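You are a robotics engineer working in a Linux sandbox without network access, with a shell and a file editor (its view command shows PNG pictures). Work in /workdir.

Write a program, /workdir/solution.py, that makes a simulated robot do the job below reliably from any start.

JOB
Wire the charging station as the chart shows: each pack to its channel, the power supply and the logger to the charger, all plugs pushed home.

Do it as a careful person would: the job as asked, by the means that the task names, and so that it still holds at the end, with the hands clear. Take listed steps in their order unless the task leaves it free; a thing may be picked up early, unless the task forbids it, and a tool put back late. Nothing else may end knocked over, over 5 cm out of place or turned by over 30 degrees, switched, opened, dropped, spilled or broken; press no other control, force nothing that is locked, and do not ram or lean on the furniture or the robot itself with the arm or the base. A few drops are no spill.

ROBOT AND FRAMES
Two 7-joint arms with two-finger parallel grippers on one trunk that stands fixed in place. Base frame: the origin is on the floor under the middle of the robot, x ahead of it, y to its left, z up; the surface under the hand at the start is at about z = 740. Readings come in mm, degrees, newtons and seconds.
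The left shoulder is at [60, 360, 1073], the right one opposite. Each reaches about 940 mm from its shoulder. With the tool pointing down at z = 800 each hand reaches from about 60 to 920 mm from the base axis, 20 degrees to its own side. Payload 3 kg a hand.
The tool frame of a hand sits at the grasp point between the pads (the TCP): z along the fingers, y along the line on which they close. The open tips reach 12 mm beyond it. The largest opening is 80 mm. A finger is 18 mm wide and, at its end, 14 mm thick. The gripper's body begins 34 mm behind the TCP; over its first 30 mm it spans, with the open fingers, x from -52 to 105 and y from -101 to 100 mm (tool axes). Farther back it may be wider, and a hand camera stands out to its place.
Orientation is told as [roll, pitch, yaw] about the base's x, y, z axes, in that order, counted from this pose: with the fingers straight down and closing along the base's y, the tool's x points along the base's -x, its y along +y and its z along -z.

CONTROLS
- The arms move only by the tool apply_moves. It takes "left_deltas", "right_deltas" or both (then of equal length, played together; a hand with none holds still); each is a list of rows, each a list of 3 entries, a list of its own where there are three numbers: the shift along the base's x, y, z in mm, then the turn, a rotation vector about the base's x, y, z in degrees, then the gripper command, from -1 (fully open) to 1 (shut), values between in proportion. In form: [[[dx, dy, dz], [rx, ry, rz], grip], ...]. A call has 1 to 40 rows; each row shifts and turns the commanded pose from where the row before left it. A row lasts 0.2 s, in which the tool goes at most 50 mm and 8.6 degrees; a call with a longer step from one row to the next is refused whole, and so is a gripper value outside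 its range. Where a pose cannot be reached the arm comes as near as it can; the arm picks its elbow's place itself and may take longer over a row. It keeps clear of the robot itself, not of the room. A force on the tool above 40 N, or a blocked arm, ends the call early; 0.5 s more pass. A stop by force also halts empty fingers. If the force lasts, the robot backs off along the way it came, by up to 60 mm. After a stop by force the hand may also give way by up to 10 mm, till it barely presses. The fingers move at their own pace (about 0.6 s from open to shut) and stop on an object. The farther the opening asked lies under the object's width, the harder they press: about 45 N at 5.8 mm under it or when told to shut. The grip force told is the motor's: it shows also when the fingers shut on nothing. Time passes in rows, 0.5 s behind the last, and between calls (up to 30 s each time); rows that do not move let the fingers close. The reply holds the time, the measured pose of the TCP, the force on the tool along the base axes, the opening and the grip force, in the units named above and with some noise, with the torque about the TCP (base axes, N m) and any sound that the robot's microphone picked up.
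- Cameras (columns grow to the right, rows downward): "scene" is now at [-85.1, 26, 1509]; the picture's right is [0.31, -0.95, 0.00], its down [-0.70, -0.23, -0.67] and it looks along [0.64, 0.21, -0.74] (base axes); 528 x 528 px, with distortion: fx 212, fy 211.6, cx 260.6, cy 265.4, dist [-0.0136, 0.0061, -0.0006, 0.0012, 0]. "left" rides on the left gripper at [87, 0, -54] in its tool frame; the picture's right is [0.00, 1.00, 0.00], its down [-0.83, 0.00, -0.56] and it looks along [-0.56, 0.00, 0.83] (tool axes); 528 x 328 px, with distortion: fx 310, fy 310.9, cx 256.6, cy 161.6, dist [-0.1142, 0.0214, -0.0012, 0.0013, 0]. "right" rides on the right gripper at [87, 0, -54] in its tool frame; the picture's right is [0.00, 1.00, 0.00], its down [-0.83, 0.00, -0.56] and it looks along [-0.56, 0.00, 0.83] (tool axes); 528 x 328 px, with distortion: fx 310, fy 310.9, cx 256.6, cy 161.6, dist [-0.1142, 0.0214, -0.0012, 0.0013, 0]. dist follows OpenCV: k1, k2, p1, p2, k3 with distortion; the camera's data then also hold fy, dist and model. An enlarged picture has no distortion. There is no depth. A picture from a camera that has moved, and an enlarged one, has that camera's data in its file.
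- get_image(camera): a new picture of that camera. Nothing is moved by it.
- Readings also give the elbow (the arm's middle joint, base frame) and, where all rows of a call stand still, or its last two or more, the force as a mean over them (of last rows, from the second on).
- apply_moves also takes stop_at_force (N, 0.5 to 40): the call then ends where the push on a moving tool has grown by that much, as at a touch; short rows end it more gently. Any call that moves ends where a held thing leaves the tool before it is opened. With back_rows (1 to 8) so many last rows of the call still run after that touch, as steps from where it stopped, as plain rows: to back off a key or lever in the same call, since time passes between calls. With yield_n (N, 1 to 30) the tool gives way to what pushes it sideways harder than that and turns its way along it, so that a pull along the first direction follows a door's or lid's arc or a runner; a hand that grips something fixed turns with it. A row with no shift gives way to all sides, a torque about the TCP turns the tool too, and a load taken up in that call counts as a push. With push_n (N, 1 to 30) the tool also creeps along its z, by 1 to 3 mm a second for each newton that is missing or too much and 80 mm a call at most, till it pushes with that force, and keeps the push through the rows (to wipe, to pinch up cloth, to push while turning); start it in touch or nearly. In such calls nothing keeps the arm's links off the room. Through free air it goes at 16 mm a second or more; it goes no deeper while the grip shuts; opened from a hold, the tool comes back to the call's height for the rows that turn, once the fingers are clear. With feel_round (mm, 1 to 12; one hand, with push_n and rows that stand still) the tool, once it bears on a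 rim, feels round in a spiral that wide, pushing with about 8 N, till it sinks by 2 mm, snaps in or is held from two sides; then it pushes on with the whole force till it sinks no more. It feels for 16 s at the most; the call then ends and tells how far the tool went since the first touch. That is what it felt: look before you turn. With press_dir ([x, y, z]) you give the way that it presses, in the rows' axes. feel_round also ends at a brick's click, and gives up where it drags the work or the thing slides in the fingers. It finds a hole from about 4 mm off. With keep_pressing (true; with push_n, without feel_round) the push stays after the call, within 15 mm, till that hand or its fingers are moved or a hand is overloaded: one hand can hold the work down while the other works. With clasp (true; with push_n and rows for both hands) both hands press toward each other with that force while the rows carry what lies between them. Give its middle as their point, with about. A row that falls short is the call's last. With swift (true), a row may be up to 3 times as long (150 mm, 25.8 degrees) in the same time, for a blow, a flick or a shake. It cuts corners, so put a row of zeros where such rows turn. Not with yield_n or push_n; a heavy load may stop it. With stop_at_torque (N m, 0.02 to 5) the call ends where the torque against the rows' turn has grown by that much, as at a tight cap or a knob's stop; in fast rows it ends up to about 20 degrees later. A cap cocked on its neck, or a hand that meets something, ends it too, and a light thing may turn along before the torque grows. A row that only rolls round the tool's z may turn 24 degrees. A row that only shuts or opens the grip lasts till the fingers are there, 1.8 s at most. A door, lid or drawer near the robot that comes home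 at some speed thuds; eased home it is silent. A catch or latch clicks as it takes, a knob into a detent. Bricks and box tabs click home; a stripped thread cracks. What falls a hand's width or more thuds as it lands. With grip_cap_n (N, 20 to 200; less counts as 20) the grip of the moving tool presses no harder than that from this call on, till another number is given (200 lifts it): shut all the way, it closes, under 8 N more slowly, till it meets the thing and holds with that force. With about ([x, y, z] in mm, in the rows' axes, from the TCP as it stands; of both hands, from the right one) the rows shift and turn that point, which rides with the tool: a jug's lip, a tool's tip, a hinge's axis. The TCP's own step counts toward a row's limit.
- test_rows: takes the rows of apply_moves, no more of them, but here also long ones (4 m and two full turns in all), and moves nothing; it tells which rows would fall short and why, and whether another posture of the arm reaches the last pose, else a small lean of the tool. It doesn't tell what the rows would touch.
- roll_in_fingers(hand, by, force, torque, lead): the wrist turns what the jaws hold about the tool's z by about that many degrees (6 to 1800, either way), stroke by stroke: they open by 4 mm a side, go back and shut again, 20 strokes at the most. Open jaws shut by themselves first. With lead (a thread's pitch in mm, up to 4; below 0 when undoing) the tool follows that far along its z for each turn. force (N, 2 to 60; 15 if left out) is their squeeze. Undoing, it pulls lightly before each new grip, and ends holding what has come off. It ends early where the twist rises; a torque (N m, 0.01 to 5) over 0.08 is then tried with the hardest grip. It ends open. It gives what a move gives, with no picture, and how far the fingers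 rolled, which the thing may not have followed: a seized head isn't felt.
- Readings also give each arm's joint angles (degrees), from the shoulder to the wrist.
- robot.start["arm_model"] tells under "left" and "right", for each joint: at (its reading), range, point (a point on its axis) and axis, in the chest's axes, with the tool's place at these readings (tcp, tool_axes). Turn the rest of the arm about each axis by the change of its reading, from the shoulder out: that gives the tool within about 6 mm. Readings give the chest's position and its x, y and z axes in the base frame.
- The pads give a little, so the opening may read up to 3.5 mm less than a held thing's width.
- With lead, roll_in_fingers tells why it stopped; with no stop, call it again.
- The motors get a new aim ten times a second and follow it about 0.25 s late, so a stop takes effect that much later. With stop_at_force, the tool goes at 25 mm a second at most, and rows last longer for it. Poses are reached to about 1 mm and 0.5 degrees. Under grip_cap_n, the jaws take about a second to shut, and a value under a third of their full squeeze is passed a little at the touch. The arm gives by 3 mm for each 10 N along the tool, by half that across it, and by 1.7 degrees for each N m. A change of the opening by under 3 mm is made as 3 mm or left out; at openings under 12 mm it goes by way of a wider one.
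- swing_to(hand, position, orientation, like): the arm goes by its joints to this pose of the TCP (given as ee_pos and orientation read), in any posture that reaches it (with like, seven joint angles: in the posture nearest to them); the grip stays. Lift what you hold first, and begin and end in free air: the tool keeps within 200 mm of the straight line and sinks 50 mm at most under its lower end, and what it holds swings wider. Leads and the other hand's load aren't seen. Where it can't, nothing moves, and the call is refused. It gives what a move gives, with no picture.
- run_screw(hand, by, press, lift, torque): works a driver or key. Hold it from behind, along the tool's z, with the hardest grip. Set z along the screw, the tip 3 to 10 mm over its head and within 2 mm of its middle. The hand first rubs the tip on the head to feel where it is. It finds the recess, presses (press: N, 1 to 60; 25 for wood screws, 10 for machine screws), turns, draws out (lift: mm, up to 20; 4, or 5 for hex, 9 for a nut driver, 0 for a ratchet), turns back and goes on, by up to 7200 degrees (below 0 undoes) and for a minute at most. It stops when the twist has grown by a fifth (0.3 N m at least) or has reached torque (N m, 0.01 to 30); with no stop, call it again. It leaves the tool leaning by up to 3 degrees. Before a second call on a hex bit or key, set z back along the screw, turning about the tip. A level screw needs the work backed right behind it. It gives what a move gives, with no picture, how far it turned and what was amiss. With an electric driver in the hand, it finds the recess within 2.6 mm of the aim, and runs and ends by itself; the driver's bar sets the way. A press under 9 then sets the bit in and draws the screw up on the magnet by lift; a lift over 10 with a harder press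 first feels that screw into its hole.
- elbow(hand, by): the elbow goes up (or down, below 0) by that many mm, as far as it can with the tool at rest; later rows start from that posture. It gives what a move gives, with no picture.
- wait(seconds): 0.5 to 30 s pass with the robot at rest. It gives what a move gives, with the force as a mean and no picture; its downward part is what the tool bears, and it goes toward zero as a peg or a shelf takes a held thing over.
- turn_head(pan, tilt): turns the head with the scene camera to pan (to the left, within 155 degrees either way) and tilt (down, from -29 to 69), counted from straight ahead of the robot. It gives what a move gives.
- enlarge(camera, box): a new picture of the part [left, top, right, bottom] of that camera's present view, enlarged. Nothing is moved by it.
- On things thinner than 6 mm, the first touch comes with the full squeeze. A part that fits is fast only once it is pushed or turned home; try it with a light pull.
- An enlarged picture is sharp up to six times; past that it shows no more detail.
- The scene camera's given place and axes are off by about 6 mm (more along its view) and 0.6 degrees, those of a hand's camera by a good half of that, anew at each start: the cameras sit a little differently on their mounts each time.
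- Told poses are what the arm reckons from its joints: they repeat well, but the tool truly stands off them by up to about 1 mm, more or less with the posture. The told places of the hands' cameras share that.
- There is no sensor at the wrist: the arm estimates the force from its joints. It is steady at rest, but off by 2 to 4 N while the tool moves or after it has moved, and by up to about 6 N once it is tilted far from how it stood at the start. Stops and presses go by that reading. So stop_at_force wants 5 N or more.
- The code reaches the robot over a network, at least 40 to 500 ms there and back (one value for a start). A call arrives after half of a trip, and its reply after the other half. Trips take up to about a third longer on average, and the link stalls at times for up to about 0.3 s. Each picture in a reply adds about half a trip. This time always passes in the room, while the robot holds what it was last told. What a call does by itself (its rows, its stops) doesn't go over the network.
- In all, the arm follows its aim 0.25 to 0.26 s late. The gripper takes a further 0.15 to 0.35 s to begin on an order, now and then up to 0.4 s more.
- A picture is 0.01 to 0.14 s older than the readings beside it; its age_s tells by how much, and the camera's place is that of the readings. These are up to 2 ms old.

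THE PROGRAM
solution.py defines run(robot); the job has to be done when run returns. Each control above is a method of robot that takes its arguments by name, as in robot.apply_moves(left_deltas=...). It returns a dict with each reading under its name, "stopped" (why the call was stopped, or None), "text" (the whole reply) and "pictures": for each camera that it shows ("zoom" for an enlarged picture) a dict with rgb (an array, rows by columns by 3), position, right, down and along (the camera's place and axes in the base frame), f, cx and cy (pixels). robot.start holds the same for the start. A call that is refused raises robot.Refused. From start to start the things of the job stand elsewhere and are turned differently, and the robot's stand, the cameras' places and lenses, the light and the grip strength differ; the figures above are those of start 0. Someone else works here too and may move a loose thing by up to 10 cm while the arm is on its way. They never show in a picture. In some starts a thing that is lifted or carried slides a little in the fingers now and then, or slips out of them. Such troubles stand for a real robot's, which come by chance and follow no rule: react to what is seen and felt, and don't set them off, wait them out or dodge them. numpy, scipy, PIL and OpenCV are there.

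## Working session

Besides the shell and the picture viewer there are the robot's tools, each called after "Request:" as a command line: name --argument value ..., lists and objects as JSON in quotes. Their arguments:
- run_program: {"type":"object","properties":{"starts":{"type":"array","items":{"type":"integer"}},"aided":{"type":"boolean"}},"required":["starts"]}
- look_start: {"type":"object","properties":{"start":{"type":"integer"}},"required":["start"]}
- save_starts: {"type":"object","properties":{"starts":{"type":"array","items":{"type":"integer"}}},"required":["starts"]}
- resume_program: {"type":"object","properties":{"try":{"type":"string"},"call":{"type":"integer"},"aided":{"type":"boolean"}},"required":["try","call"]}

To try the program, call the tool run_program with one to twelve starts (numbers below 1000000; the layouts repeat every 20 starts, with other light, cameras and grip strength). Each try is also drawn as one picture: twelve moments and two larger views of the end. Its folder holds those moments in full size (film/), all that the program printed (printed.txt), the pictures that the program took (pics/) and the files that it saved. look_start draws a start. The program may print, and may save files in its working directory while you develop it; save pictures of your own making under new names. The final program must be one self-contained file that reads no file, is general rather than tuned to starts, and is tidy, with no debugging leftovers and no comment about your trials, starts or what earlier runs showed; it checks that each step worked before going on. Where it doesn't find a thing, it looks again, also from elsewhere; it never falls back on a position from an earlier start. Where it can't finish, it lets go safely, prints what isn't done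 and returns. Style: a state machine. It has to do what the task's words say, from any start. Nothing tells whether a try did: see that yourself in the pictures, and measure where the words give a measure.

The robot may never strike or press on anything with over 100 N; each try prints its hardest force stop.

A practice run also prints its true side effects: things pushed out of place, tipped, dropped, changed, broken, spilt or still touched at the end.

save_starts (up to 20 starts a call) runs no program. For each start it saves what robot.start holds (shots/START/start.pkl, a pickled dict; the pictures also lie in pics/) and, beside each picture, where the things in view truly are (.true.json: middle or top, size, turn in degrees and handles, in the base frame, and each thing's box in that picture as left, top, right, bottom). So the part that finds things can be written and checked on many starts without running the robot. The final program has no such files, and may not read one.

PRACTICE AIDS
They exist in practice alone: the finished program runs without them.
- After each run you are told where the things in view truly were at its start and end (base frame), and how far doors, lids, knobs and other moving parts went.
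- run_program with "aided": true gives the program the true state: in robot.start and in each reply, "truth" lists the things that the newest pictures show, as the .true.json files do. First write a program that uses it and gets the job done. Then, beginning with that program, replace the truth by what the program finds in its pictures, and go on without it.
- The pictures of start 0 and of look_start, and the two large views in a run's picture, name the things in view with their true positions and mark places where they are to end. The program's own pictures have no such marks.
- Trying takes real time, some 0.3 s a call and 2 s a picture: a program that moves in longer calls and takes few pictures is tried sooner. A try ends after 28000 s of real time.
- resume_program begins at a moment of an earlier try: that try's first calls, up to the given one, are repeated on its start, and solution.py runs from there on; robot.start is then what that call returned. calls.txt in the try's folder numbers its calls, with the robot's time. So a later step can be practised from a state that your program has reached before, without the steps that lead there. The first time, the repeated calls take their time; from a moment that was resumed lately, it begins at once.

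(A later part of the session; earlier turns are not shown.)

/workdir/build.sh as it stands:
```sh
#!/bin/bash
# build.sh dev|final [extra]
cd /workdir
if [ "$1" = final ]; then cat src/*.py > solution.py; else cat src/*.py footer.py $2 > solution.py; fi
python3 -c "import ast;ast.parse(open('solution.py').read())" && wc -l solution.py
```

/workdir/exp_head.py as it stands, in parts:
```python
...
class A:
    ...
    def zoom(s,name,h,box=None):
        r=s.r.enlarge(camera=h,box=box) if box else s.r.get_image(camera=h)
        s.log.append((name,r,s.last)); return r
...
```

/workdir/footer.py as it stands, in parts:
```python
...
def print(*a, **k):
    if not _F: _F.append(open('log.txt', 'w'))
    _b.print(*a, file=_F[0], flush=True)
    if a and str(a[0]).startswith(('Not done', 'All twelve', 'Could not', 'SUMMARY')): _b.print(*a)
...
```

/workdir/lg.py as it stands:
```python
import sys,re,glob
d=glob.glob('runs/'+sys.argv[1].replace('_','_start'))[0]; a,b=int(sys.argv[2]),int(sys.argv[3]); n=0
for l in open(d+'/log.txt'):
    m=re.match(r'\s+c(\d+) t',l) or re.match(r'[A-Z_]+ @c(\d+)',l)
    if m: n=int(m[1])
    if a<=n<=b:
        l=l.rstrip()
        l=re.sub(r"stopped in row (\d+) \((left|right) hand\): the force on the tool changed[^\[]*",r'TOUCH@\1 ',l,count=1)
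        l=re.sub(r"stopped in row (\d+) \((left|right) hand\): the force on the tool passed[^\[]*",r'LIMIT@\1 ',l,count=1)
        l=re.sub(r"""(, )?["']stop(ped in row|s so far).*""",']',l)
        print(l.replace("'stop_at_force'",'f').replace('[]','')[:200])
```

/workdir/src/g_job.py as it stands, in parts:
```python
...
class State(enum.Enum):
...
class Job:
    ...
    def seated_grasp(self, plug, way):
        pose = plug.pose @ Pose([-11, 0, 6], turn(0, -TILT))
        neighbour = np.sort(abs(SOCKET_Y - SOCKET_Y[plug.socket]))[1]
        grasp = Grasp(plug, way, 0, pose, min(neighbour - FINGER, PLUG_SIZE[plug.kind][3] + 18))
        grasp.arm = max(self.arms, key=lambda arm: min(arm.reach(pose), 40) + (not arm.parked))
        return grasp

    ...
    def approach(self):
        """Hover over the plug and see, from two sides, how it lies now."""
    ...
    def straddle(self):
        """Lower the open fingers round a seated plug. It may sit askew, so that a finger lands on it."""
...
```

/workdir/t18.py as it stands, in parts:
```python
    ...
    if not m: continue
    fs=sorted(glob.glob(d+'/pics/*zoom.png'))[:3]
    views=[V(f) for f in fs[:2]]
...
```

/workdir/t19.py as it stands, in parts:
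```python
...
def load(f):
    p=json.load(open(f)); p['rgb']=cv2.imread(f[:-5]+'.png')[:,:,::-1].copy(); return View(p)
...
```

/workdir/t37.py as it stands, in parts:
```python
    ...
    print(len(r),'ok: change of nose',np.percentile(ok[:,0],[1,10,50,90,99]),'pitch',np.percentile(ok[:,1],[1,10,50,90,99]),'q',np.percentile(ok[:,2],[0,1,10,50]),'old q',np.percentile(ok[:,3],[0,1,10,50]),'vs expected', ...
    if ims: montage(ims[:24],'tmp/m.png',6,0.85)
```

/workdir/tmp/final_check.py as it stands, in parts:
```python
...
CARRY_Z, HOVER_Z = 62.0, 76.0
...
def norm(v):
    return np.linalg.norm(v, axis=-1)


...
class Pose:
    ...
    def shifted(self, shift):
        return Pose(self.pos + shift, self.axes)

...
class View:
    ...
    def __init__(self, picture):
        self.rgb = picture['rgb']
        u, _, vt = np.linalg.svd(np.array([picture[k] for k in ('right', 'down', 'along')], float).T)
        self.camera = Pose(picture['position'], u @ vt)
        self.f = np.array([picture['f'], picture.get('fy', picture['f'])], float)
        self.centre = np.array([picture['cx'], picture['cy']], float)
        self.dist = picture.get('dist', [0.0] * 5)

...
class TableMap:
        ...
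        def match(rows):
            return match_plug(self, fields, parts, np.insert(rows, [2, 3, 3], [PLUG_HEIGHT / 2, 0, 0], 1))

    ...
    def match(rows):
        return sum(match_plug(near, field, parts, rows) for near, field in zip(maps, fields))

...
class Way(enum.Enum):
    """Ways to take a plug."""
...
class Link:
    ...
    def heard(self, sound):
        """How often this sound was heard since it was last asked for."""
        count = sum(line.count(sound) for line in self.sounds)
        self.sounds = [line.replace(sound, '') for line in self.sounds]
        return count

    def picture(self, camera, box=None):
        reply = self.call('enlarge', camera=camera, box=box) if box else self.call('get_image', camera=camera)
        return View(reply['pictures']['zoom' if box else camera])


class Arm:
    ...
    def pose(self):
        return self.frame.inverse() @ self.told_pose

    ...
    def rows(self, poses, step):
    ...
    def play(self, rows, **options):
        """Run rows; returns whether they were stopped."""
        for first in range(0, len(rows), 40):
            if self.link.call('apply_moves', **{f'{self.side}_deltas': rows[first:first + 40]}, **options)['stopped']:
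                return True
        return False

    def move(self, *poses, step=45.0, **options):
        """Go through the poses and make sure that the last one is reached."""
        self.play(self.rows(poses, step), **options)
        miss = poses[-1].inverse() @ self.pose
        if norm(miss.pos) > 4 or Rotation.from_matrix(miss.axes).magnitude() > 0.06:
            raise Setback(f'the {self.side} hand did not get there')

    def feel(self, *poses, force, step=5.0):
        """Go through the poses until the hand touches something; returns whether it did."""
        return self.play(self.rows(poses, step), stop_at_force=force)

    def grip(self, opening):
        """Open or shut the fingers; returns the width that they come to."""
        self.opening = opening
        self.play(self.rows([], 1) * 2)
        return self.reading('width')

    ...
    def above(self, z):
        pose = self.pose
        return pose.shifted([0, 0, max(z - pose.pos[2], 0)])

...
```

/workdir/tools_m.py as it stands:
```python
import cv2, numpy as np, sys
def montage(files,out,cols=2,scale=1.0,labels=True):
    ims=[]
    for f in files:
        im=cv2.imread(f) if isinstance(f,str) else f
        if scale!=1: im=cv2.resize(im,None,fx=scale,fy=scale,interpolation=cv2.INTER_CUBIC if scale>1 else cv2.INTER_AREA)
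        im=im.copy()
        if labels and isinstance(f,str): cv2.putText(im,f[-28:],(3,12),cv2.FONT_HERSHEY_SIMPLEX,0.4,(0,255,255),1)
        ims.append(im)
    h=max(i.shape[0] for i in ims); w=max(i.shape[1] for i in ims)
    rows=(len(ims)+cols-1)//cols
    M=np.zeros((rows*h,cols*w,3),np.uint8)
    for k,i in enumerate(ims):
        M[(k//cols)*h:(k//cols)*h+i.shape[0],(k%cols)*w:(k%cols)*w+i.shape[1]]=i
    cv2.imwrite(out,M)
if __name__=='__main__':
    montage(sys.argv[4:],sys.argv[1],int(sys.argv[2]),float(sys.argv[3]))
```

```bash
cd /workdir && python3 lg.py 030_120 350 384 | cut -c1-220; grep -n "heard" runs/030_start120/log.txt | sed -E 's/^([0-9]+):\s+(c[0-9]+).*(heard[^]]*).*/\2 \3/' | cut -c1-120
```

```text
   c350 t744.8 l n10 [-31.8 -99.7  41.9] y0 p-20.0 w 15.9 F [0.5, 0.1, 1.0] J 52 54 -29 97 36 20 5
   c351 t749.2 l n28 [ -17.9 -100.3   42.4] y-0 p-20.0 w 15.9 F [-2.2, -1.9, 1.8] J 51 56 -30 93 35 22 6 {f: 24} TOUCH@19 ['heard: snap']
    push white 8 left OK dev [ 0.5 -0.3  0.4]
RELEASE @c351
   c352 t750.9 l n2 [ -17.3 -100.6   42.5] y-0 p-20.4 w 24.9 F [-0.3, -1.6, 2.3] J 52 56 -30 93 35 21 6
   c353 t752.2 l n3 [ -21.3 -100.7   75.6] y-0 p-20.4 w 24.9 F [0.1, -2.2, 0.9] J 54 52 -32 96 34 23 6
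SURVEY @c353
   c354 t754.9 l n10 [ -21.3 -100.8  200. ] y-0 p0.2 w 49.9 F [-0.3, -2.3, 0.4] J 48 45 -34 79 26 64 10
   c355 t758.7 l n15 [-290.8  394.7  289.4] y-0 p-0.1 w 49.9 F [-1.0, -1.9, 1.6] J 34 -26 -58 139 -26 58 -8
CHOOSE @c357
    -> - white SECURE goal 11 right cost 0
APPROACH @c357
   c358 t765.2 r n13 [ -18.9 -295.5   75.5] y-0 p-14.8 w 34.9 F [0.1, -1.3, -1.1] J 19 43 0 98 -12 25 30
PRESS @c358
   c359 t766.4 r n3 [ -20.6 -294.8   57.7] y0 p-15.0 w 34.9 F [2.4, 1.1, -0.9] J 20 45 -0 98 -13 23 31
   c360 t768.9 r n9 [ -18.9 -294.8   37.7] y-0 p-15.2 w 34.9 F [0.7, 0.1, -0.8] J 20 48 -0 97 -13 21 31 {f: 6}
   c361 t770.4 r n2 [ -18.9 -294.7   37.8] y-0 p-15.2 w 16.1 F [0.7, 0.1, -0.8] J 20 48 -0 97 -13 21 31
   c362 t772.2 r n17 [ -18.8 -294.6   38. ] y-0 p-14.8 w 16.1 F [0.3, -0.1, -0.8] J 20 48 -0 97 -12 22 31 {f: 20} TOUCH@6 
RELEASE @c362
   c363 t774.4 r n2 [ -18.1 -294.3   36.6] y-0 p-15.3 w 25.1 F [2.0, -1.9, -0.2] J 20 48 -0 97 -12 21 31
   c364 t775.7 r n3 [ -22.6 -294.5   76.8] y-0 p-15.3 w 25.1 F [-0.8, -0.5, -0.1] J 20 42 0 100 -12 24 31
CHOOSE @c364
    -> - yellow SECURE goal 10 right cost 0
APPROACH @c364
   c365 t777.3 r n4 [ -19.8 -224.5   75.4] y0 p-15.0 w 35.1 F [0.1, -0.1, -1.8] J 26 47 -1 91 -12 29 35
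PRESS @c365
   c366 t778.6 r n3 [ -20.4 -225.    57.2] y-0 p-14.8 w 35.1 F [1.8, 0.7, -1.6] J 26 49 -1 90 -12 28 36
   c367 t781.1 r n9 [ -19.5 -225.2   38.4] y-0 p-14.8 w 35.1 F [1.1, 0.1, -0.7] J 26 52 -1 89 -12 27 36 {f: 6}
   c368 t782.5 r n2 [ -19.6 -225.1   38.5] y-0 p-14.8 w 16.2 F [1.3, 0.0, -0.1] J 26 52 -1 89 -12 27 36
   c369 t784.4 r n17 [ -19.5 -225.    38.5] y-0 p-14.8 w 16.2 F [1.2, -0.5, -0.7] J 26 52 -1 89 -12 27 36 {f: 20} TOUCH@6 
RELEASE @c369
   c370 t785.8 r n2 [ -19.2 -225.5   38.6] y-0 p-14.8 w 25.2 F [1.1, -0.2, -0.4] J 26 52 -1 89 -12 27 36
   c371 t787.1 r n3 [ -22.9 -225.4   75.7] y-0 p-14.8 w 25.2 F [-1.1, -0.9, -1.1] J 26 47 -1 92 -12 29 36
CHOOSE @c371
    -> - yellow SECURE goal 9 right cost 0
APPROACH @c371
   c372 t789.0 r n4 [ -19.9 -164.    75.9] y0 p-15.2 w 35.2 F [-0.2, 0.2, 1.1] J 30 52 -1 82 -12 34 39
PRESS @c372
   c373 t790.2 r n3 [ -20.1 -165.8   57.3] y0 p-15.2 w 35.2 F [3.3, 0.5, -1.2] J 30 54 -1 81 -12 32 39
   c374 t792.7 r n9 [ -20.7 -165.    37.8] y-0 p-14.8 w 35.2 F [1.0, -0.4, -1.2] J 31 56 -1 80 -12 32 40 {f: 6}
   c375 t794.2 r n2 [ -20.9 -164.9   37.8] y-0 p-14.8 w 16.1 F [-0.2, -0.5, -1.6] J 31 56 -1 80 -12 32 40
   c376 t796.2 r n18 [ -18.3 -164.6   38.2] y-0 p-14.5 w 16.1 F [3.1, 0.7, -1.0] J 30 57 -1 79 -12 33 39 {f: 20} TOUCH@7 
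RELEASE @c376
   c377 t798.1 r n2 [ -18.3 -164.6   38.3] y-0 p-14.4 w 25.1 F [-0.4, -1.0, -0.9] J 30 57 -1 78 -12 33 39
   c378 t799.4 r n3 [ -23.3 -164.7   75.5] y-0 p-14.9 w 25.1 F [0.3, -2.2, 1.0] J 31 51 -1 82 -12 34 39
CHOOSE @c378
   c379 t801.8 r n9 [ -23.1 -164.9  200. ] y-0 p0.1 w 49.9 F [0.6, -0.9, -1.4] J 26 48 5 65 -4 67 31
   c380 t805.4 r n14 [-311.6 -594.2  288.3] y-0 p0.1 w 49.9 F [1.2, -1.3, -1.9] J 1 -26 -10 152 -5 55 -5
    -> - yellow SECURE goal 7 left cost 0
APPROACH @c380
   c381 t809.6 l n15 [-20.7 -60.2  76. ] y0 p-15.2 w 25.9 F [0.4, -1.6, 1.2] J 50 50 -32 97 36 29 1
PRESS @c381
   c382 t810.9 l n3 [-19.9 -60.5  56.9] y-0 p-15.0 w 25.9 F [-0.6, -2.2, 0.3] J 49 52 -31 96 36 28 1
   c383 t813.4 l n9 [-19.5 -59.2  37.9] y-0 p-14.9 w 25.9 F [-0.6, -1.1, 0.8] J 48 54 -29 95 37 26 -0 {f: 6}
   c384 t814.9 l n2 [-19.6 -59.4  38. ] y-0 p-14.9 w 16.3 F [-0.6, -1.4, 0.4] J 48 54 -29 95 37 26 -0
c57 heard: snap', "stopped in row 18 (left hand): the force on the tool changed by as much as was asked; the commanded p
c73 heard: snap', "stopped in row 19 (left hand): the force on the tool changed by as much as was asked; the commanded p
c89 heard: snap', "stopped in row 20 (left hand): the force on the tool changed by as much as was asked; the commanded p
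c105 heard: snap', "stopped in row 17 (left hand): the force on the tool changed by as much as was asked; the commanded 
c121 heard: snap', "stopped in row 18 (left hand): the force on the tool changed by as much as was asked; the commanded 
c137 heard: snap', "stopped in row 18 (left hand): the force on the tool changed by as much as was asked; the commanded 
c153 heard: snap', "stopped in row 18 (left hand): the force on the tool changed by as much as was asked; the commanded 
c169 heard: snap', "stopped in row 18 (right hand): the force on the tool changed by as much as was asked; the commanded
c185 heard: snap', "stopped in row 19 (right hand): the force on the tool changed by as much as was asked; the commanded
c215 heard: snap', "stopped in row 16 (left hand): the force on the tool changed by as much as was asked; the commanded 
c263 heard: pop'
c300 heard: snap', "stopped in row 19 (left hand): the force on the tool changed by as much as was asked; the commanded 
c319 heard: snap', "stopped in row 19 (left hand): the force on the tool changed by as much as was asked; the commanded 
c351 heard: snap', "stopped in row 19 (left hand): the force on the tool changed by as much as was asked; the commanded 
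```

View /workdir/runs/030_start120/film.png

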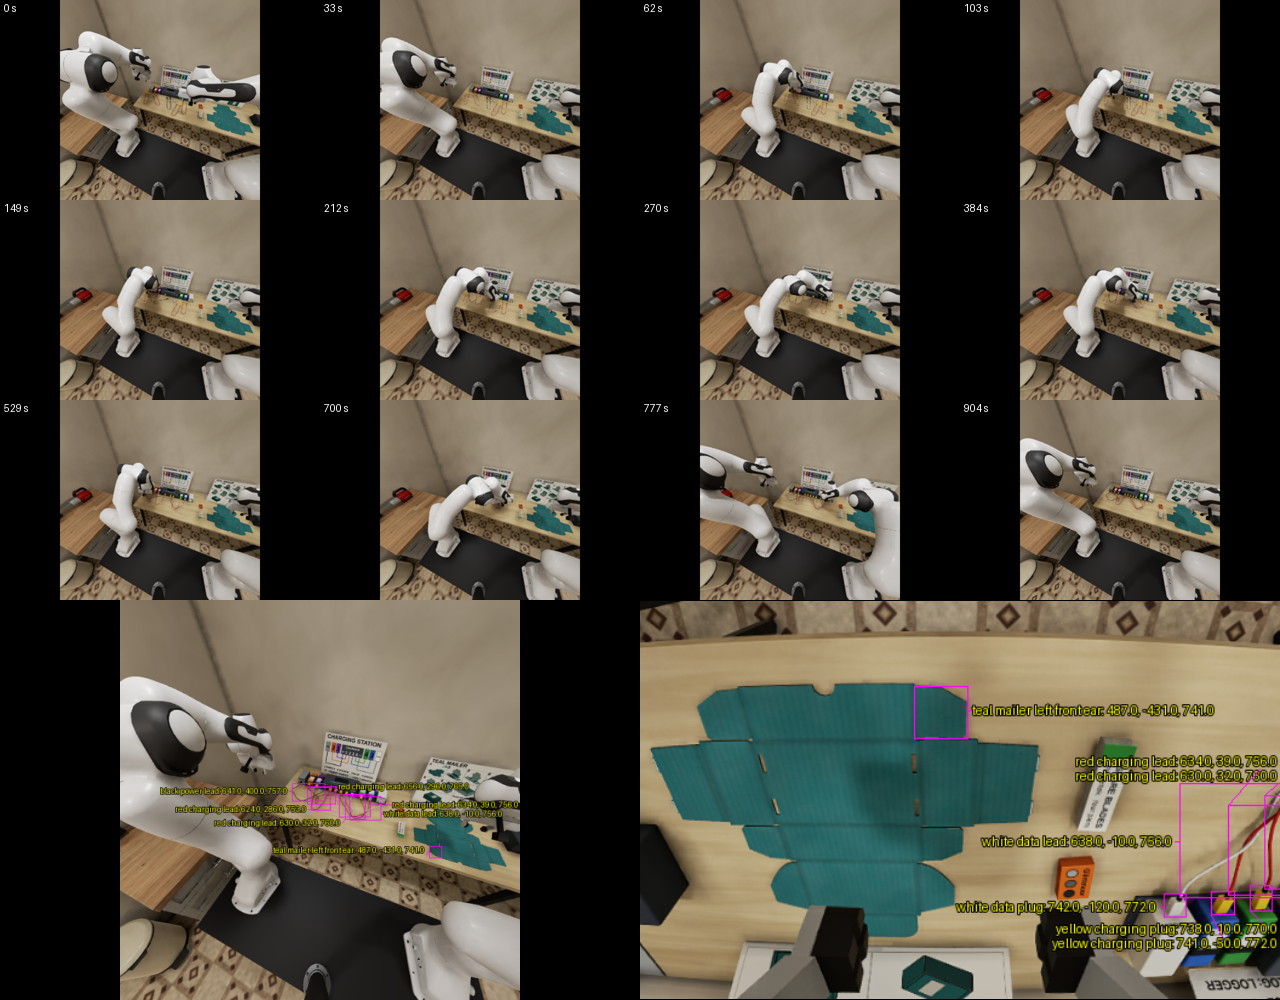

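```bash
cd /workdir && python3 lg.py 030_120 249 276 | cut -c1-200; grep -h -o "heard: [a-z, ]*" runs/0[23]*/log.txt | sort | uniq -c | sort -rn
```

```text
CHOOSE @c249
    rank 4b>8:23.2 3a>5:26.2
    0a:S2 0b:S4 1a:S9 1b:S7 2a:S10 2b:S6 3a:(-46,305,38)C 3b:S1 4a:S11 4b:(-14,-20,41) 5a:S0 5b:S3
    -> 3a yellow PULL goal 5 left cost 17.9 [-72.  284.4  12.4] yaw 24 tilt -0 open 17 [-97.3 338.8  12.4]  ENTRY [  9.  -20.1   0. ]
APPROACH @c249
   c250 t505.6 l n10 [-71.7 283.7  75.6] y24 p0.3 w 17.2 F [1.6, -2.2, 0.6] J 11 37 -21 109 21 38 2
PINCH @c251
   c252 t507.4 l n2 [-71.9 283.8  75.6] y24 p0.3 w 0.0 F [1.6, -2.0, 0.6] J 11 37 -21 109 21 38 2
   c253 t512.2 l n21 [-71.6 284.3  26. ] y24 p-0.2 w 0.0 F [0.5, -1.0, 1.2] J 9 43 -18 107 23 33 1 {f: 8}
   c254 t513.5 l n2 [-71.4 284.   26. ] y24 p-0.2 w 16.9 F [0.6, -1.3, 1.2] J 9 43 -18 107 23 33 1
   c255 t515.0 l n4 [-72.3 283.4  18. ] y24 p-0.2 w 16.9 F [1.0, -2.0, 2.1] J 8 44 -17 107 23 32 0 {f: 8}
   c256 t517.5 l n12 [-72.  283.3  12.9] y24 p0.3 w 16.9 F [1.2, -1.1, 0.6] J 8 44 -17 106 23 33 0 {f: 6} TOUCH@9 
   c257 t518.9 l n2 [-72.1 283.3  12.9] y24 p0.3 w 1.9 F [0.8, -0.7, 0.2] J 8 44 -17 106 23 33 0
PULL @c257
   c258 t520.3 l n3 [-72.1 283.7  15. ] y24 p0.3 w 1.9 F [0.5, -2.3, 1.7] J 8 44 -17 107 23 33 0
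   c259 t528.9 l n40 [-95.7 333.   21.4] y13 p-0.4 w 1.9 F [3.2, -5.0, 1.4] J 2 41 -15 111 20 30 -15 {f: 6}
   c260 t530.2 l n3 [-97.  334.9  22. ] y12 p-0.5 w 1.9 F [5.3, -6.2, 1.8] J 2 41 -15 111 20 30 -16 {f: 6}
   c261 t532.9 l n2 [-93.3 330.6  23.6] y11 p-0.7 w 31.0 F [4.8, -8.6, 0.8] J 2 41 -15 111 20 30 -16
SURVEY @c261
   c262 t534.2 l n3 [-95.2 331.6  51.6] y11 p-0.1 w 30.6 F [9.3, -11.0, -2.8] J 2 37 -16 112 19 33 -15
   c263 t536.9 l n10 [-58.5 336.1 200.7] y12 p-0.1 w 49.6 F [-1.1, -1.5, 0.0] J 5 27 -20 103 12 52 -8   ['heard: pop']
   c264 t539.3 l n8 [-289.9  395.2  290.4] y-0 p-0.1 w 49.6 F [0.6, -2.2, 1.1] J -0 -15 -27 140 -8 54 -22
CHOOSE @c266
    0a:S2? 0b:S4? 1a:S9? 1b:S7? 2a:S10? 2b:S6? 3a:(-66,351,60) 3b:S1? 4a:S11? 4b:(-14,-20,41) 5a:S0?! 5b:S3?!
    -> 5a black PRESS goal 0 left cost 0.0 [-19. 295.  38.] yaw 0 tilt 15 open 30
APPROACH @c266
   c267 t544.9 l n10 [-19.  294.8  76. ] y-0 p-14.9 w 29.5 F [0.0, -2.2, 0.1] J 4 40 -12 107 26 21 -28
PRESS @c267
   c268 t546.2 l n3 [-19.2 295.1  57.2] y-0 p-15.0 w 29.5 F [0.2, -2.5, 0.1] J 3 42 -11 106 27 19 -29
   c269 t548.7 l n9 [-19.6 295.3  38.1] y0 p-15.2 w 29.5 F [-0.5, -2.4, 0.7] J 1 44 -9 105 28 18 -30 {f: 6}
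   c270 t550.1 l n2 [-19.5 295.3  38.2] y0 p-15.2 w 0.0 F [-0.5, -2.5, 0.7] J 1 44 -9 105 28 18 -30
PRESS: a black plug has come out
RECOVER @c270
   c271 t551.6 l n2 [-19.5 295.3  38.1] y0 p-15.2 w 24.0 F [-0.5, -2.4, 0.6] J 1 44 -9 105 28 18 -30
   c272 t552.7 l n2 [-18.9 295.5  56.1] y0 p-15.2 w 24.0 F [-0.4, -1.5, 1.4] J 2 42 -10 106 27 19 -30
   c273 t555.3 l n10 [-19.9 294.9 200.1] y-0 p-0.0 w 49.9 F [0.0, -2.9, -0.1] J 10 32 -23 95 14 56 -18
   c274 t558.0 l n9 [-290.1  395.1  289.9] y0 p-0.0 w 49.9 F [1.0, -1.6, 1.0] J 4 -16 -31 140 -10 54 -20
SURVEY @c274
CHOOSE @c276
    rank 4b>8:21.5 5a>0:21.5 3a>5:30.5
    0a:S2 0b:S4 1a:S9 1b:S7 2a:S10 2b:S6 3a:(-66,351,60) 3b:S1 4a:S11 4b:(-14,-20,41) 5a:UNSEEN 5b:S3
    -> 5a black PULL goal 0 left cost 9.4 [-100.7  383.6   12.4] yaw 27 tilt -0 open 13 [-165.6  301.1   12.4]
APPROACH @c276
    988 heard: snap
     98 heard: pop
      1 heard: thud, thud, thud
      1 heard: thud
      1 heard: pop, pop, pop
      1 heard: pop, pop
```

```bash
cd /workdir && cat > t38.py <<'E'
import re,glob,collections,numpy as np
C=collections.Counter(); adv=collections.defaultdict(list)
for d in sorted(glob.glob('runs/02[6-9]*')+glob.glob('runs/03*')):
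    try: L=open(d+'/log.txt').read().split('\n')
    except: continue
    kind=None;state=None;prev=None
    for l in L:
        m=re.match(r'    -> \S+ (\w+) (\w+)',l)
        if m: kind,way=m[1],m[2]
        m=re.match(r'([A-Z_]+) @c',l)
        if m: state=m[1]
        m=re.match(r'\s+c(\d+) t\S+ \w n\d+ \[\s*(\S+)\s+(\S+)\s+(\S+?)\s*\]',l)
        if m:
            x=float(m[2]); f=re.search(r"'stop_at_force': (\d+)",l); f=f and int(f[1])
            if f in (20,24,32) or 'feel_round' in l:
                C[state,way if state=='PRESS' else '',kind,f or 'feel','snap' in l]+=1
            if f==20 and state=='PRESS':
                adv[way,'snap' in l].append((round(x-prev,1),kind,d[5:],m[1]))
            prev=x
for k in sorted(C,key=str): print(k,C[k])
for k,v in adv.items():
    v.sort(); a=np.array([x[0] for x in v]); print(k,len(v),np.percentile(a,[0,1,10,50,90,99,100]),v[-8:])
E
python3 t38.py
```

```text
('INSERT', '', 'black', 'feel', False) 9
('INSERT', '', 'black', 'feel', True) 2
('INSERT', '', 'black', 24, False) 12
('INSERT', '', 'black', 24, True) 111
('INSERT', '', 'black', 32, False) 2
('INSERT', '', 'black', 32, True) 2
('INSERT', '', 'white', 'feel', False) 2
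('INSERT', '', 'white', 'feel', True) 2
('INSERT', '', 'white', 24, False) 5
('INSERT', '', 'white', 24, True) 113
('INSERT', '', 'white', 32, False) 2
('INSERT', '', 'white', 32, True) 1
('INSERT', '', 'yellow', 'feel', False) 12
('INSERT', '', 'yellow', 'feel', True) 25
('INSERT', '', 'yellow', 24, False) 46
('INSERT', '', 'yellow', 24, True) 449
('INSERT', '', 'yellow', 32, False) 9
('INSERT', '', 'yellow', 32, True) 9
('PRESS', 'PRESS', 'black', 20, False) 2
('PRESS', 'PRESS', 'black', 24, True) 2
('PRESS', 'PRESS', 'white', 20, False) 2
('PRESS', 'PRESS', 'white', 24, True) 2
('PRESS', 'PRESS', 'yellow', 20, False) 6
('PRESS', 'PRESS', 'yellow', 24, True) 6
('PRESS', 'SECURE', 'black', 20, False) 104
('PRESS', 'SECURE', 'white', 20, False) 102
('PRESS', 'SECURE', 'yellow', 20, False) 415
('SECURE', False) 621 [-0.2   0.    0.    0.1   0.5   1.48  3.3 ] [(1.4, 'yellow', '027_start87', '444'), (1.5, 'black', '030_start167', '977'), (1.7, 'black', '026_start89', '593'), (1.7, 'yellow', '030_start167', '949'), (2.2, 'yellow', '027_start93', '390'), (2.6, 'yellow', '030_start120', '376'), (3.0, 'black', '030_start121', '1024'), (3.3, 'yellow', '029_start104', '317')]
('PRESS', False) 10 [0.    0.    0.    0.1   0.31  0.391 0.4  ] [(0.1, 'white', '026_start107', '400'), (0.1, 'white', '026_start107', '465'), (0.1, 'yellow', '026_start107', '413'), (0.1, 'yellow', '026_start107', '439'), (0.1, 'yellow', '026_start107', '452'), (0.1, 'yellow', '026_start107', '504'), (0.3, 'yellow', '026_start107', '478'), (0.4, 'black', '026_start107', '426')]
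```

```bash
cd /workdir && python3 lg.py 030_120 127 140 | cut -c1-200; echo; python3 lg.py 029_104 313 319 | cut -c1-200; echo; python3 lg.py 030_121 1020 1026 | cut -c1-200; echo;  python3 lg.py 030_167 945 951 | cut -c1-200; echo; python3 lg.py 030_120 325 349 | cut -c1-200
```

```text
CHOOSE @c127
    rank 1a>9:45.9 3a>5:48.3 2b>6:49.1 3b>1:53.5 4a>11:55.1 2a>10:56.6
    0a:S2 0b:S4 1a:(-102,-188,-7) 1b:S7 2a:(-26,-257,2) 2b:(-28,-209,2) 3a:(-47,305,19) 3b:(-62,351,19) 4a:(-59,-97,11) 4b:(-70,-47,2) 5a:S0 5b:S3
    -> 1a yellow PLUG_IN goal 9 left cost 2.6 [-110.3 -187.1   18.2] yaw -7 tilt 15 open 29
APPROACH @c127
   c128 t234.8 l n16 [-110.3 -186.3   86.2] y35 p-7.8 w 28.9 F [0.2, -1.9, -0.3] J 34 42 -1 96 -10 40 77
   c130 t237.3 l n8 [-109.9 -187.1   76.2] y-7 p-15.1 w 28.9 F [0.6, -0.9, 1.5] J 29 40 4 104 -23 24 44
    near yellow [-102.9 -187.8    6. ] -6 shift [-0.5  0.2] 1 q 1
TAKE @c131
   c132 t243.1 l n17 [-110.5 -186.7   17.8] y-6 p-15.3 w 28.9 F [-0.4, -0.8, 2.9] J 30 48 2 101 -24 19 47 {f: 8}
   c133 t244.6 l n2 [-110.9 -187.4   17.7] y-6 p-15.3 w 16.1 F [-0.3, -2.2, 3.3] J 30 48 2 101 -24 19 47
GAUGE @c133
   c134 t246.6 l n7 [ -54.6 -164.3   61.4] y0 p-14.5 w 16.1 F [0.2, -0.7, -0.7] J 27 47 3 93 -19 29 45
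    gauge yellow exp [  4.7   0.  -13.5] 15.0 got [  3.8  -0.1 -12.2] 14.0 q 71.8
INSERT @c135
   c136 t248.8 l n5 [ -29.6 -165.4   43.4] y-0 p-14.1 w 16.1 F [0.1, -0.4, -0.2] J 25 53 4 85 -18 31 42
   c137 t253.0 l n28 [ -15.7 -164.9   43.4] y0 p-14.0 w 16.1 F [-1.3, -1.5, 2.8] J 25 55 4 81 -18 33 41 {f: 24} TOUCH@18 ['heard: snap']
    push yellow 9 left OK dev [ 0.  -0.   0.5]
RELEASE @c137
   c138 t254.3 l n2 [ -15.3 -164.5   42.5] y0 p-14.0 w 25.1 F [0.4, -1.1, 1.1] J 25 55 4 81 -18 33 41
   c139 t255.6 l n3 [ -19.3 -164.6   75.6] y0 p-14.0 w 25.1 F [0.5, -1.0, 1.1] J 25 51 4 84 -17 34 41
SURVEY @c139
   c140 t258.0 l n9 [ -19.9 -164.3  200.2] y0 p-0.2 w 49.9 F [-0.3, -0.4, 0.6] J 20 46 11 69 -8 65 32

   c313 t636.6 l n14 [-20.5  19.3  75.8] y0 p-15.0 w 26.0 F [-2.2, 0.1, -1.1] J 23 36 -4 113 -9 18 29
PRESS @c313
   c314 t637.8 l n3 [-19.2  20.3  58. ] y0 p-15.0 w 26.0 F [-2.2, 0.1, -0.7] J 23 38 -5 112 -9 16 29
   c315 t640.5 l n10 [-20.5  20.5  37.8] y-0 p-14.9 w 26.0 F [-0.8, -0.2, 1.1] J 23 41 -5 111 -9 14 28 {f: 6}
   c316 t642.0 l n2 [-20.6  20.6  37.7] y-0 p-14.9 w 16.1 F [-1.4, 0.0, 1.2] J 23 41 -4 111 -9 14 28
   c317 t644.2 l n17 [-17.3  20.4  38.2] y-0 p-14.7 w 16.1 F [-1.3, -0.7, -0.1] J 23 41 -4 111 -9 15 28 {f: 20} TOUCH@8 
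RELEASE @c317
   c318 t645.7 l n2 [-17.3  20.5  38.3] y-0 p-14.8 w 25.1 F [-1.4, -0.4, -0.4] J 22 41 -4 111 -9 14 28
   c319 t647.0 l n3 [-20.6  20.5  75.5] y-0 p-14.8 w 25.1 F [-0.5, -0.3, 0.0] J 22 36 -4 113 -8 17 28
CHOOSE @c319
    -> - yellow SECURE goal 4 left cost 0
APPROACH @c319

   c1020 t2133.6 l n4 [-19.3 100.5  76.6] y0 p-15.3 w 25.3 F [-0.1, 0.1, -0.2] J 20 46 -14 96 16 25 -2
PRESS @c1020
   c1021 t2134.8 l n3 [-19.3  99.4  56.5] y-0 p-15.1 w 25.3 F [-0.4, -0.5, -1.1] J 19 48 -13 95 17 24 -3
   c1022 t2137.2 l n9 [-19.1  99.9  38. ] y-0 p-15.1 w 25.3 F [-0.5, -0.1, -0.2] J 18 51 -12 94 17 22 -3 {f: 6}
   c1023 t2138.6 l n2 [-19.2 100.1  37.8] y-0 p-15.0 w 11.4 F [-1.1, 0.6, 0.1] J 18 51 -12 94 17 22 -3
   c1024 t2140.8 l n18 [-16.2 100.3  38.4] y-0 p-14.3 w 11.2 F [-0.9, -0.2, 0.0] J 18 51 -12 92 17 24 -3 {f: 20} TOUCH@8 
RELEASE @c1024
   c1025 t2142.2 l n2 [-16.3 100.3  38.4] y-0 p-14.8 w 20.2 F [-1.1, -1.2, -0.1] J 18 51 -12 93 17 23 -3
   c1026 t2143.4 l n3 [-19.9  99.9  75.2] y-0 p-14.8 w 20.2 F [0.2, 0.4, -1.2] J 19 46 -13 96 16 25 -2
CHOOSE @c1026
    -> - yellow SECURE goal 2 left cost 0
APPROACH @c1026

   c945 t2240.7 l n14 [-19.5  19.3  76.2] y-0 p-15.1 w 26.0 F [-1.6, 0.6, -0.5] J 46 40 -25 112 26 19 4   
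PRESS @c945
   c946 t2242.1 l n3 [-19.8  20.6  57.1] y-0 p-15.1 w 26.0 F [-1.2, -0.3, -0.8] J 44 42 -23 111 27 18 3   
   c947 t2244.7 l n9 [-19.7  19.3  38.3] y0 p-14.8 w 26.0 F [-0.4, 1.2, 0.5] J 43 44 -22 110 28 17 3 {f: 6}  
   c948 t2246.3 l n2 [-19.6  19.5  38.4] y0 p-14.8 w 16.2 F [0.1, 2.1, 0.7] J 43 44 -22 110 28 17 3   
   c949 t2248.6 l n17 [-17.9  19.6  38.6] y0 p-14.7 w 16.2 F [-1.6, 1.5, 0.5] J 43 44 -22 110 28 17 3 {f: 20} TOUCH@7 
RELEASE @c949
   c950 t2250.2 l n2 [-17.1  19.8  38.5] y0 p-14.7 w 25.2 F [-3.0, 1.2, -0.9] J 43 44 -22 109 28 17 3   
   c951 t2251.6 l n3 [-21.8  19.9  75.5] y0 p-14.8 w 25.2 F [-1.8, -0.4, 0.5] J 45 39 -24 112 26 20 4   
CHOOSE @c951
    -> - black SECURE goal 3 left cost 0
APPROACH @c951

CHOOSE @c325
    rank 4b>8:18.1
    0a:S2 0b:S4 1a:S9 1b:S7 2a:S10 2b:S6 3a:S5 3b:S1 4a:S11 4b:(-15,-20,42) 5a:S0 5b:S3
    -> 4b white PULL goal 8 left cost 19.0 [-91.7 -97.8  12.4] yaw 45 tilt -0 open 26 [-128.2 -196.3   12.4]
APPROACH @c325
   c326 t681.6 l n15 [-91.7 -98.5  76.2] y44 p0.1 w 25.9 F [0.3, -1.1, 0.8] J 48 43 -25 100 24 43 55
PINCH @c327
   c328 t685.3 l n14 [-91.6 -96.5  18.5] y45 p-0.0 w 25.9 F [-1.5, -2.7, 0.4] J 46 50 -23 98 28 38 53 {f: 8}
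   c329 t688.2 l n13 [-91.7 -97.1  12.6] y45 p-0.0 w 25.9 F [-1.9, -2.8, 1.0] J 46 50 -22 97 28 38 53 {f: 6} TOUCH@11 
   c330 t689.8 l n2 [-91.7 -97.1  12.6] y45 p-0.0 w 2.2 F [-1.6, -2.6, 0.6] J 46 50 -22 97 28 38 53
PULL @c330
   c331 t691.1 l n3 [-91.4 -97.2  15.1] y45 p-0.0 w 2.2 F [-0.9, -1.4, -0.5] J 46 50 -23 97 28 38 53
   c332 t699.8 l n40 [-110.4 -151.5   20.6] y37 p-0.2 w 2.1 F [-0.8, -2.7, 1.4] J 49 50 -21 96 26 39 52 {f: 6}
   c333 t706.8 l n32 [-125.1 -197.8   20.9] y29 p-0.2 w 2.1 F [-0.2, 0.0, -0.1] J 51 51 -19 92 23 40 50 {f: 6}
   c334 t708.3 l n2 [-125.  -197.4   20.9] y29 p-0.3 w 31.9 F [0.8, 0.7, 0.2] J 51 51 -19 92 23 40 50
SURVEY @c334
   c335 t709.5 l n3 [-125.3 -197.9   55.8] y29 p-0.3 w 32.1 F [-0.8, -1.5, 0.6] J 52 47 -20 94 22 43 51
   c336 t712.4 l n11 [ -55.  -197.7  199.5] y29 p0.3 w 50.1 F [-0.6, -2.9, 0.6] J 47 45 -23 74 19 64 51
   c337 t716.6 l n17 [-290.6  395.   290.1] y-0 p0.1 w 50.1 F [-0.5, -1.8, -1.1] J 27 -22 -52 139 -21 56 -11
CHOOSE @c339
    rank 4b>8:2.8
    0a:S2 0b:S4 1a:S9 1b:S7 2a:S10 2b:S6 3a:S5 3b:S1 4a:S11 4b:(-22,-115,18) 5a:S0 5b:S3
    -> 4b white PLUG_IN goal 8 left cost 3.9 [ -32.  -118.7   16.4] yaw 10 tilt 21 open 26  SLIDE
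APPROACH @c339
   c340 t722.7 l n15 [ -31.9 -119.3   85.2] y-32 p-8.0 w 26.1 F [1.4, -2.8, 2.0] J 44 48 -23 89 28 40 -23
   c342 t725.2 l n8 [ -31.4 -118.8   76.9] y10 p-21.1 w 26.1 F [0.0, -1.7, 0.7] J 60 54 -38 96 34 26 20
    near white [ -22.3 -115.1    6. ] 18 shift [-0.8  0.2] 0 q 1
TAKE @c343
   c344 t730.4 l n18 [ -32.4 -118.1   16.1] y10 p-21.1 w 26.1 F [-0.5, -0.7, 2.8] J 57 61 -34 92 36 21 21 {f: 8}
   c345 t731.9 l n2 [ -32.5 -118.    16.1] y10 p-21.2 w 16.1 F [-1.9, 0.1, 3.9] J 57 61 -34 92 35 22 21
   c346 t733.1 l n3 [ -32.7 -118.1   18.3] y10 p-21.0 w 16.1 F [-1.2, -1.8, 1.4] J 57 61 -34 92 35 22 21
   c347 t738.4 l n23 [ -62.4 -128.1   21.1] y10 p-21.0 w 15.9 F [0.1, -1.1, 0.2] J 61 58 -34 98 35 20 22 {f: 6}
GAUGE @c347
   c348 t741.5 l n12 [-125.5  -99.8   60.9] y0 p-0.3 w 15.9 F [0.0, -2.9, 0.5] J 57 43 -32 106 34 40 6
    gauge white exp [  6.6  -0.  -13.4] 21.0 got [  5.8  -0.  -12.8] 20.2 q 71.3
INSERT @c349
```

```bash
cd /workdir && ls runs/030_start120 | head -80 | tr '\n' ' '; ls runs/030_start120/pics | tail -12; python3 show.py 030_120 325 339; ls runs/030_start120/film
```

```text
calls.txt d047_survey.jpg d051_near.jpg d055_gauge.jpg d063_survey.jpg d067_near.jpg d071_gauge.jpg d079_survey.jpg d083_near.jpg d087_gauge.jpg d095_survey.jpg d099_near.jpg d103_gauge.jpg d111_survey.jpg d115_near.jpg d119_gauge.jpg d127_survey.jpg d131_near.jpg d135_gauge.jpg d143_survey.jpg d147_near.jpg d151_gauge.jpg d159_survey.jpg d163_near.jpg d167_gauge.jpg d175_survey.jpg d179_near.jpg d183_gauge.jpg d191_survey.jpg d205_survey.jpg d209_near.jpg d213_gauge.jpg d221_survey.jpg d235_survey.jpg d249_survey.jpg d266_survey.jpg d276_survey.jpg d290_survey.jpg d294_near.jpg d298_gauge.jpg d306_survey.jpg d310_near.jpg d317_gauge.jpg d325_survey.jpg d339_survey.jpg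 d343_near.jpg d349_gauge.jpg film film.png log.txt pics printed.txt solution.py states.pkl 391_left.json
391_left.png
398_zoom.json
398_zoom.png
405_zoom.json
405_zoom.png
406_zoom.json
406_zoom.png
491_zoom.json
491_zoom.png
492_zoom.json
492_zoom.png
00_0s.png
01_33s.png
02_62s.png
03_103s.png
04_149s.png
05_212s.png
06_270s.png
07_384s.png
08_529s.png
09_700s.png
10_777s.png
11_904s.png
```

```bash
cd /workdir && ls runs/030_start120/pics/*zoom.png | tail -22 | tr '\n' ' '; python3 - <<'E'
import json,glob,cv2,numpy as np
d='runs/030_start120/pics/'
fs=sorted(glob.glob(d+'*zoom.png'))
ims=[]
for f in fs:
    j=json.load(open(f[:-4]+'.json'))
    if j['position'][2]<1400: continue
    P=np.array([735,10,772.])-j['position']
    c=np.array([P@j['right'],P@j['down'],P@j['along']])
    u,v=j['cx']+j['f']*c[0]/c[2],j['cy']+j['f']*c[1]/c[2]
    im=cv2.imread(f)
    if 60<u<im.shape[1]-60 and 40<v<im.shape[0]-40:
        s=int(60*j['f']/c[2]); 
        crop=cv2.getRectSubPix(im,(2*s,2*s),(float(u),float(v)))
        crop=cv2.resize(crop,(320,320),interpolation=cv2.INTER_CUBIC); cv2.putText(crop,f[-12:-9],(5,20),0,0.7,(0,255,255),2); ims.append(crop)
ims=ims[-12:]
while len(ims)%4: ims.append(0*ims[0])
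cv2.imwrite('tmp/m.png',np.vstack([np.hstack(ims[i:i+4]) for i in range(0,len(ims),4)]))
E
```

```text
runs/030_start120/pics/275_zoom.png runs/030_start120/pics/289_zoom.png runs/030_start120/pics/290_zoom.png runs/030_start120/pics/308_zoom.png runs/030_start120/pics/309_zoom.png runs/030_start120/pics/319_zoom.png runs/030_start120/pics/320_zoom.png runs/030_start120/pics/334_zoom.png runs/030_start120/pics/335_zoom.png runs/030_start120/pics/343_zoom.png runs/030_start120/pics/351_zoom.png runs/030_start120/pics/352_zoom.png runs/030_start120/pics/364_zoom.png runs/030_start120/pics/371_zoom.png runs/030_start120/pics/372_zoom.png runs/030_start120/pics/386_zoom.png runs/030_start120/pics/387_zoom.png runs/030_start120/pics/398_zoom.png runs/030_start120/pics/405_zoom.png runs/030_start120/pics/406_zoom.png runs/030_start120/pics/491_zoom.png runs/030_start120/pics/492_zoom.png 
```

View /workdir/tmp/m.png

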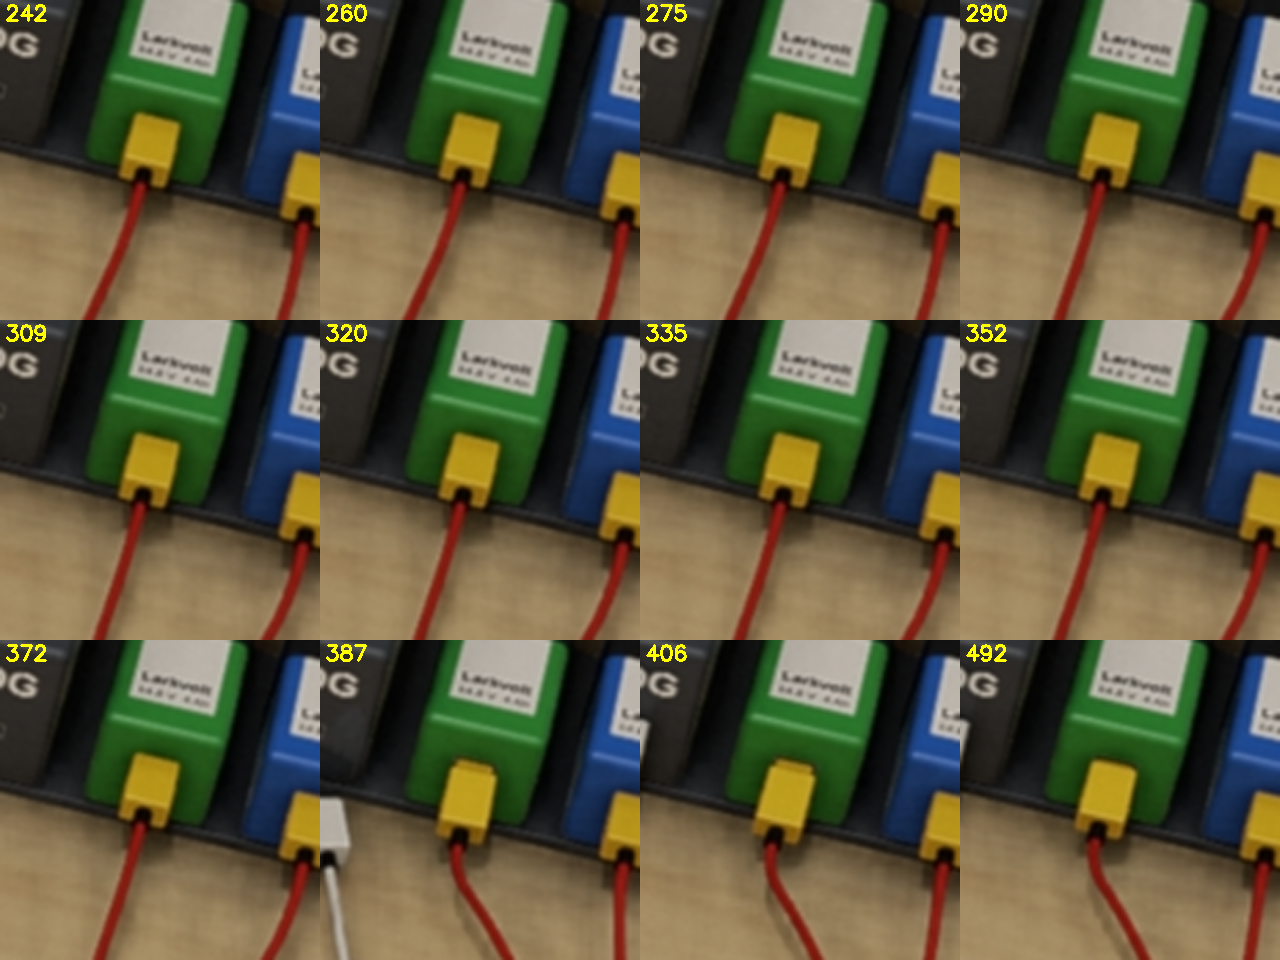

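```bash
cd /workdir && cat > x_seat.py <<'E'

def _EXTRA(job):
    state = State.FIND_STATION
    while not any(p.socket is not None and p.kind == 'yellow' for p in job.plugs):
        state = getattr(job, state.name.lower())()
    plug = job.grasp.plug; arm = job.grasp.arm
    side = arm.side
    def truth(tag):
        g = job.seated_grasp(plug, Way.PRESS)
        arm.move(arm.above(HOVER_Z), g.pose.shifted([0, 0, HOVER_Z - g.pose.pos[2]]))
        job.link.picture(side)
        want = arm.frame(plug.pose.pos)
        T = sorted((t for t in job.link.robot.truth if 'plug' in t['name']), key=lambda t: norm(np.array(t['centre']) - want))
        print('TRUTH', tag, {k: v for k, v in T[0].items() if k not in ('box', 'name', 'size')} if T else None, 'pop', job.link.heard('pop'), 'snap', job.link.heard('snap'))
    def grab():
        job.grasp = job.seated_grasp(plug, Way.PRESS); job.grasp.arm = arm
        job.approach(); job.straddle(); arm.grip(0)
    def let():
        arm.grip(25); arm.move(arm.pose.shifted([-2, 0, 25]))
    def press(f, step=1.5):
        grab(); x = arm.pose.pos[0]
        arm.feel(arm.pose.shifted([24, 0, 0]), force=f, step=step); a = arm.pose.pos[0] - x
        let(); truth('press %d adv %.1f' % (f, a))
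    truth('home')
    for d in (4, 5.5):
        grab(); arm.play(arm.rows([arm.pose.shifted([-d, 0, 0])], 1)); let(); truth('pulled %.1f' % d)
        press(20)
    for dz, dx, dy in ((-5, 0, 0), (-4, -3, 0), (0, -2, 5), (-7, -3, 0)):
        grab(); arm.play(arm.rows([arm.pose.shifted([dx, dy, dz])], 1)); let(); truth('levered %s' % ((dx, dy, dz),))
        press(20); press(28, 1.0)
E
./build.sh dev x_seat.py
```

```text
2228 solution.py
```

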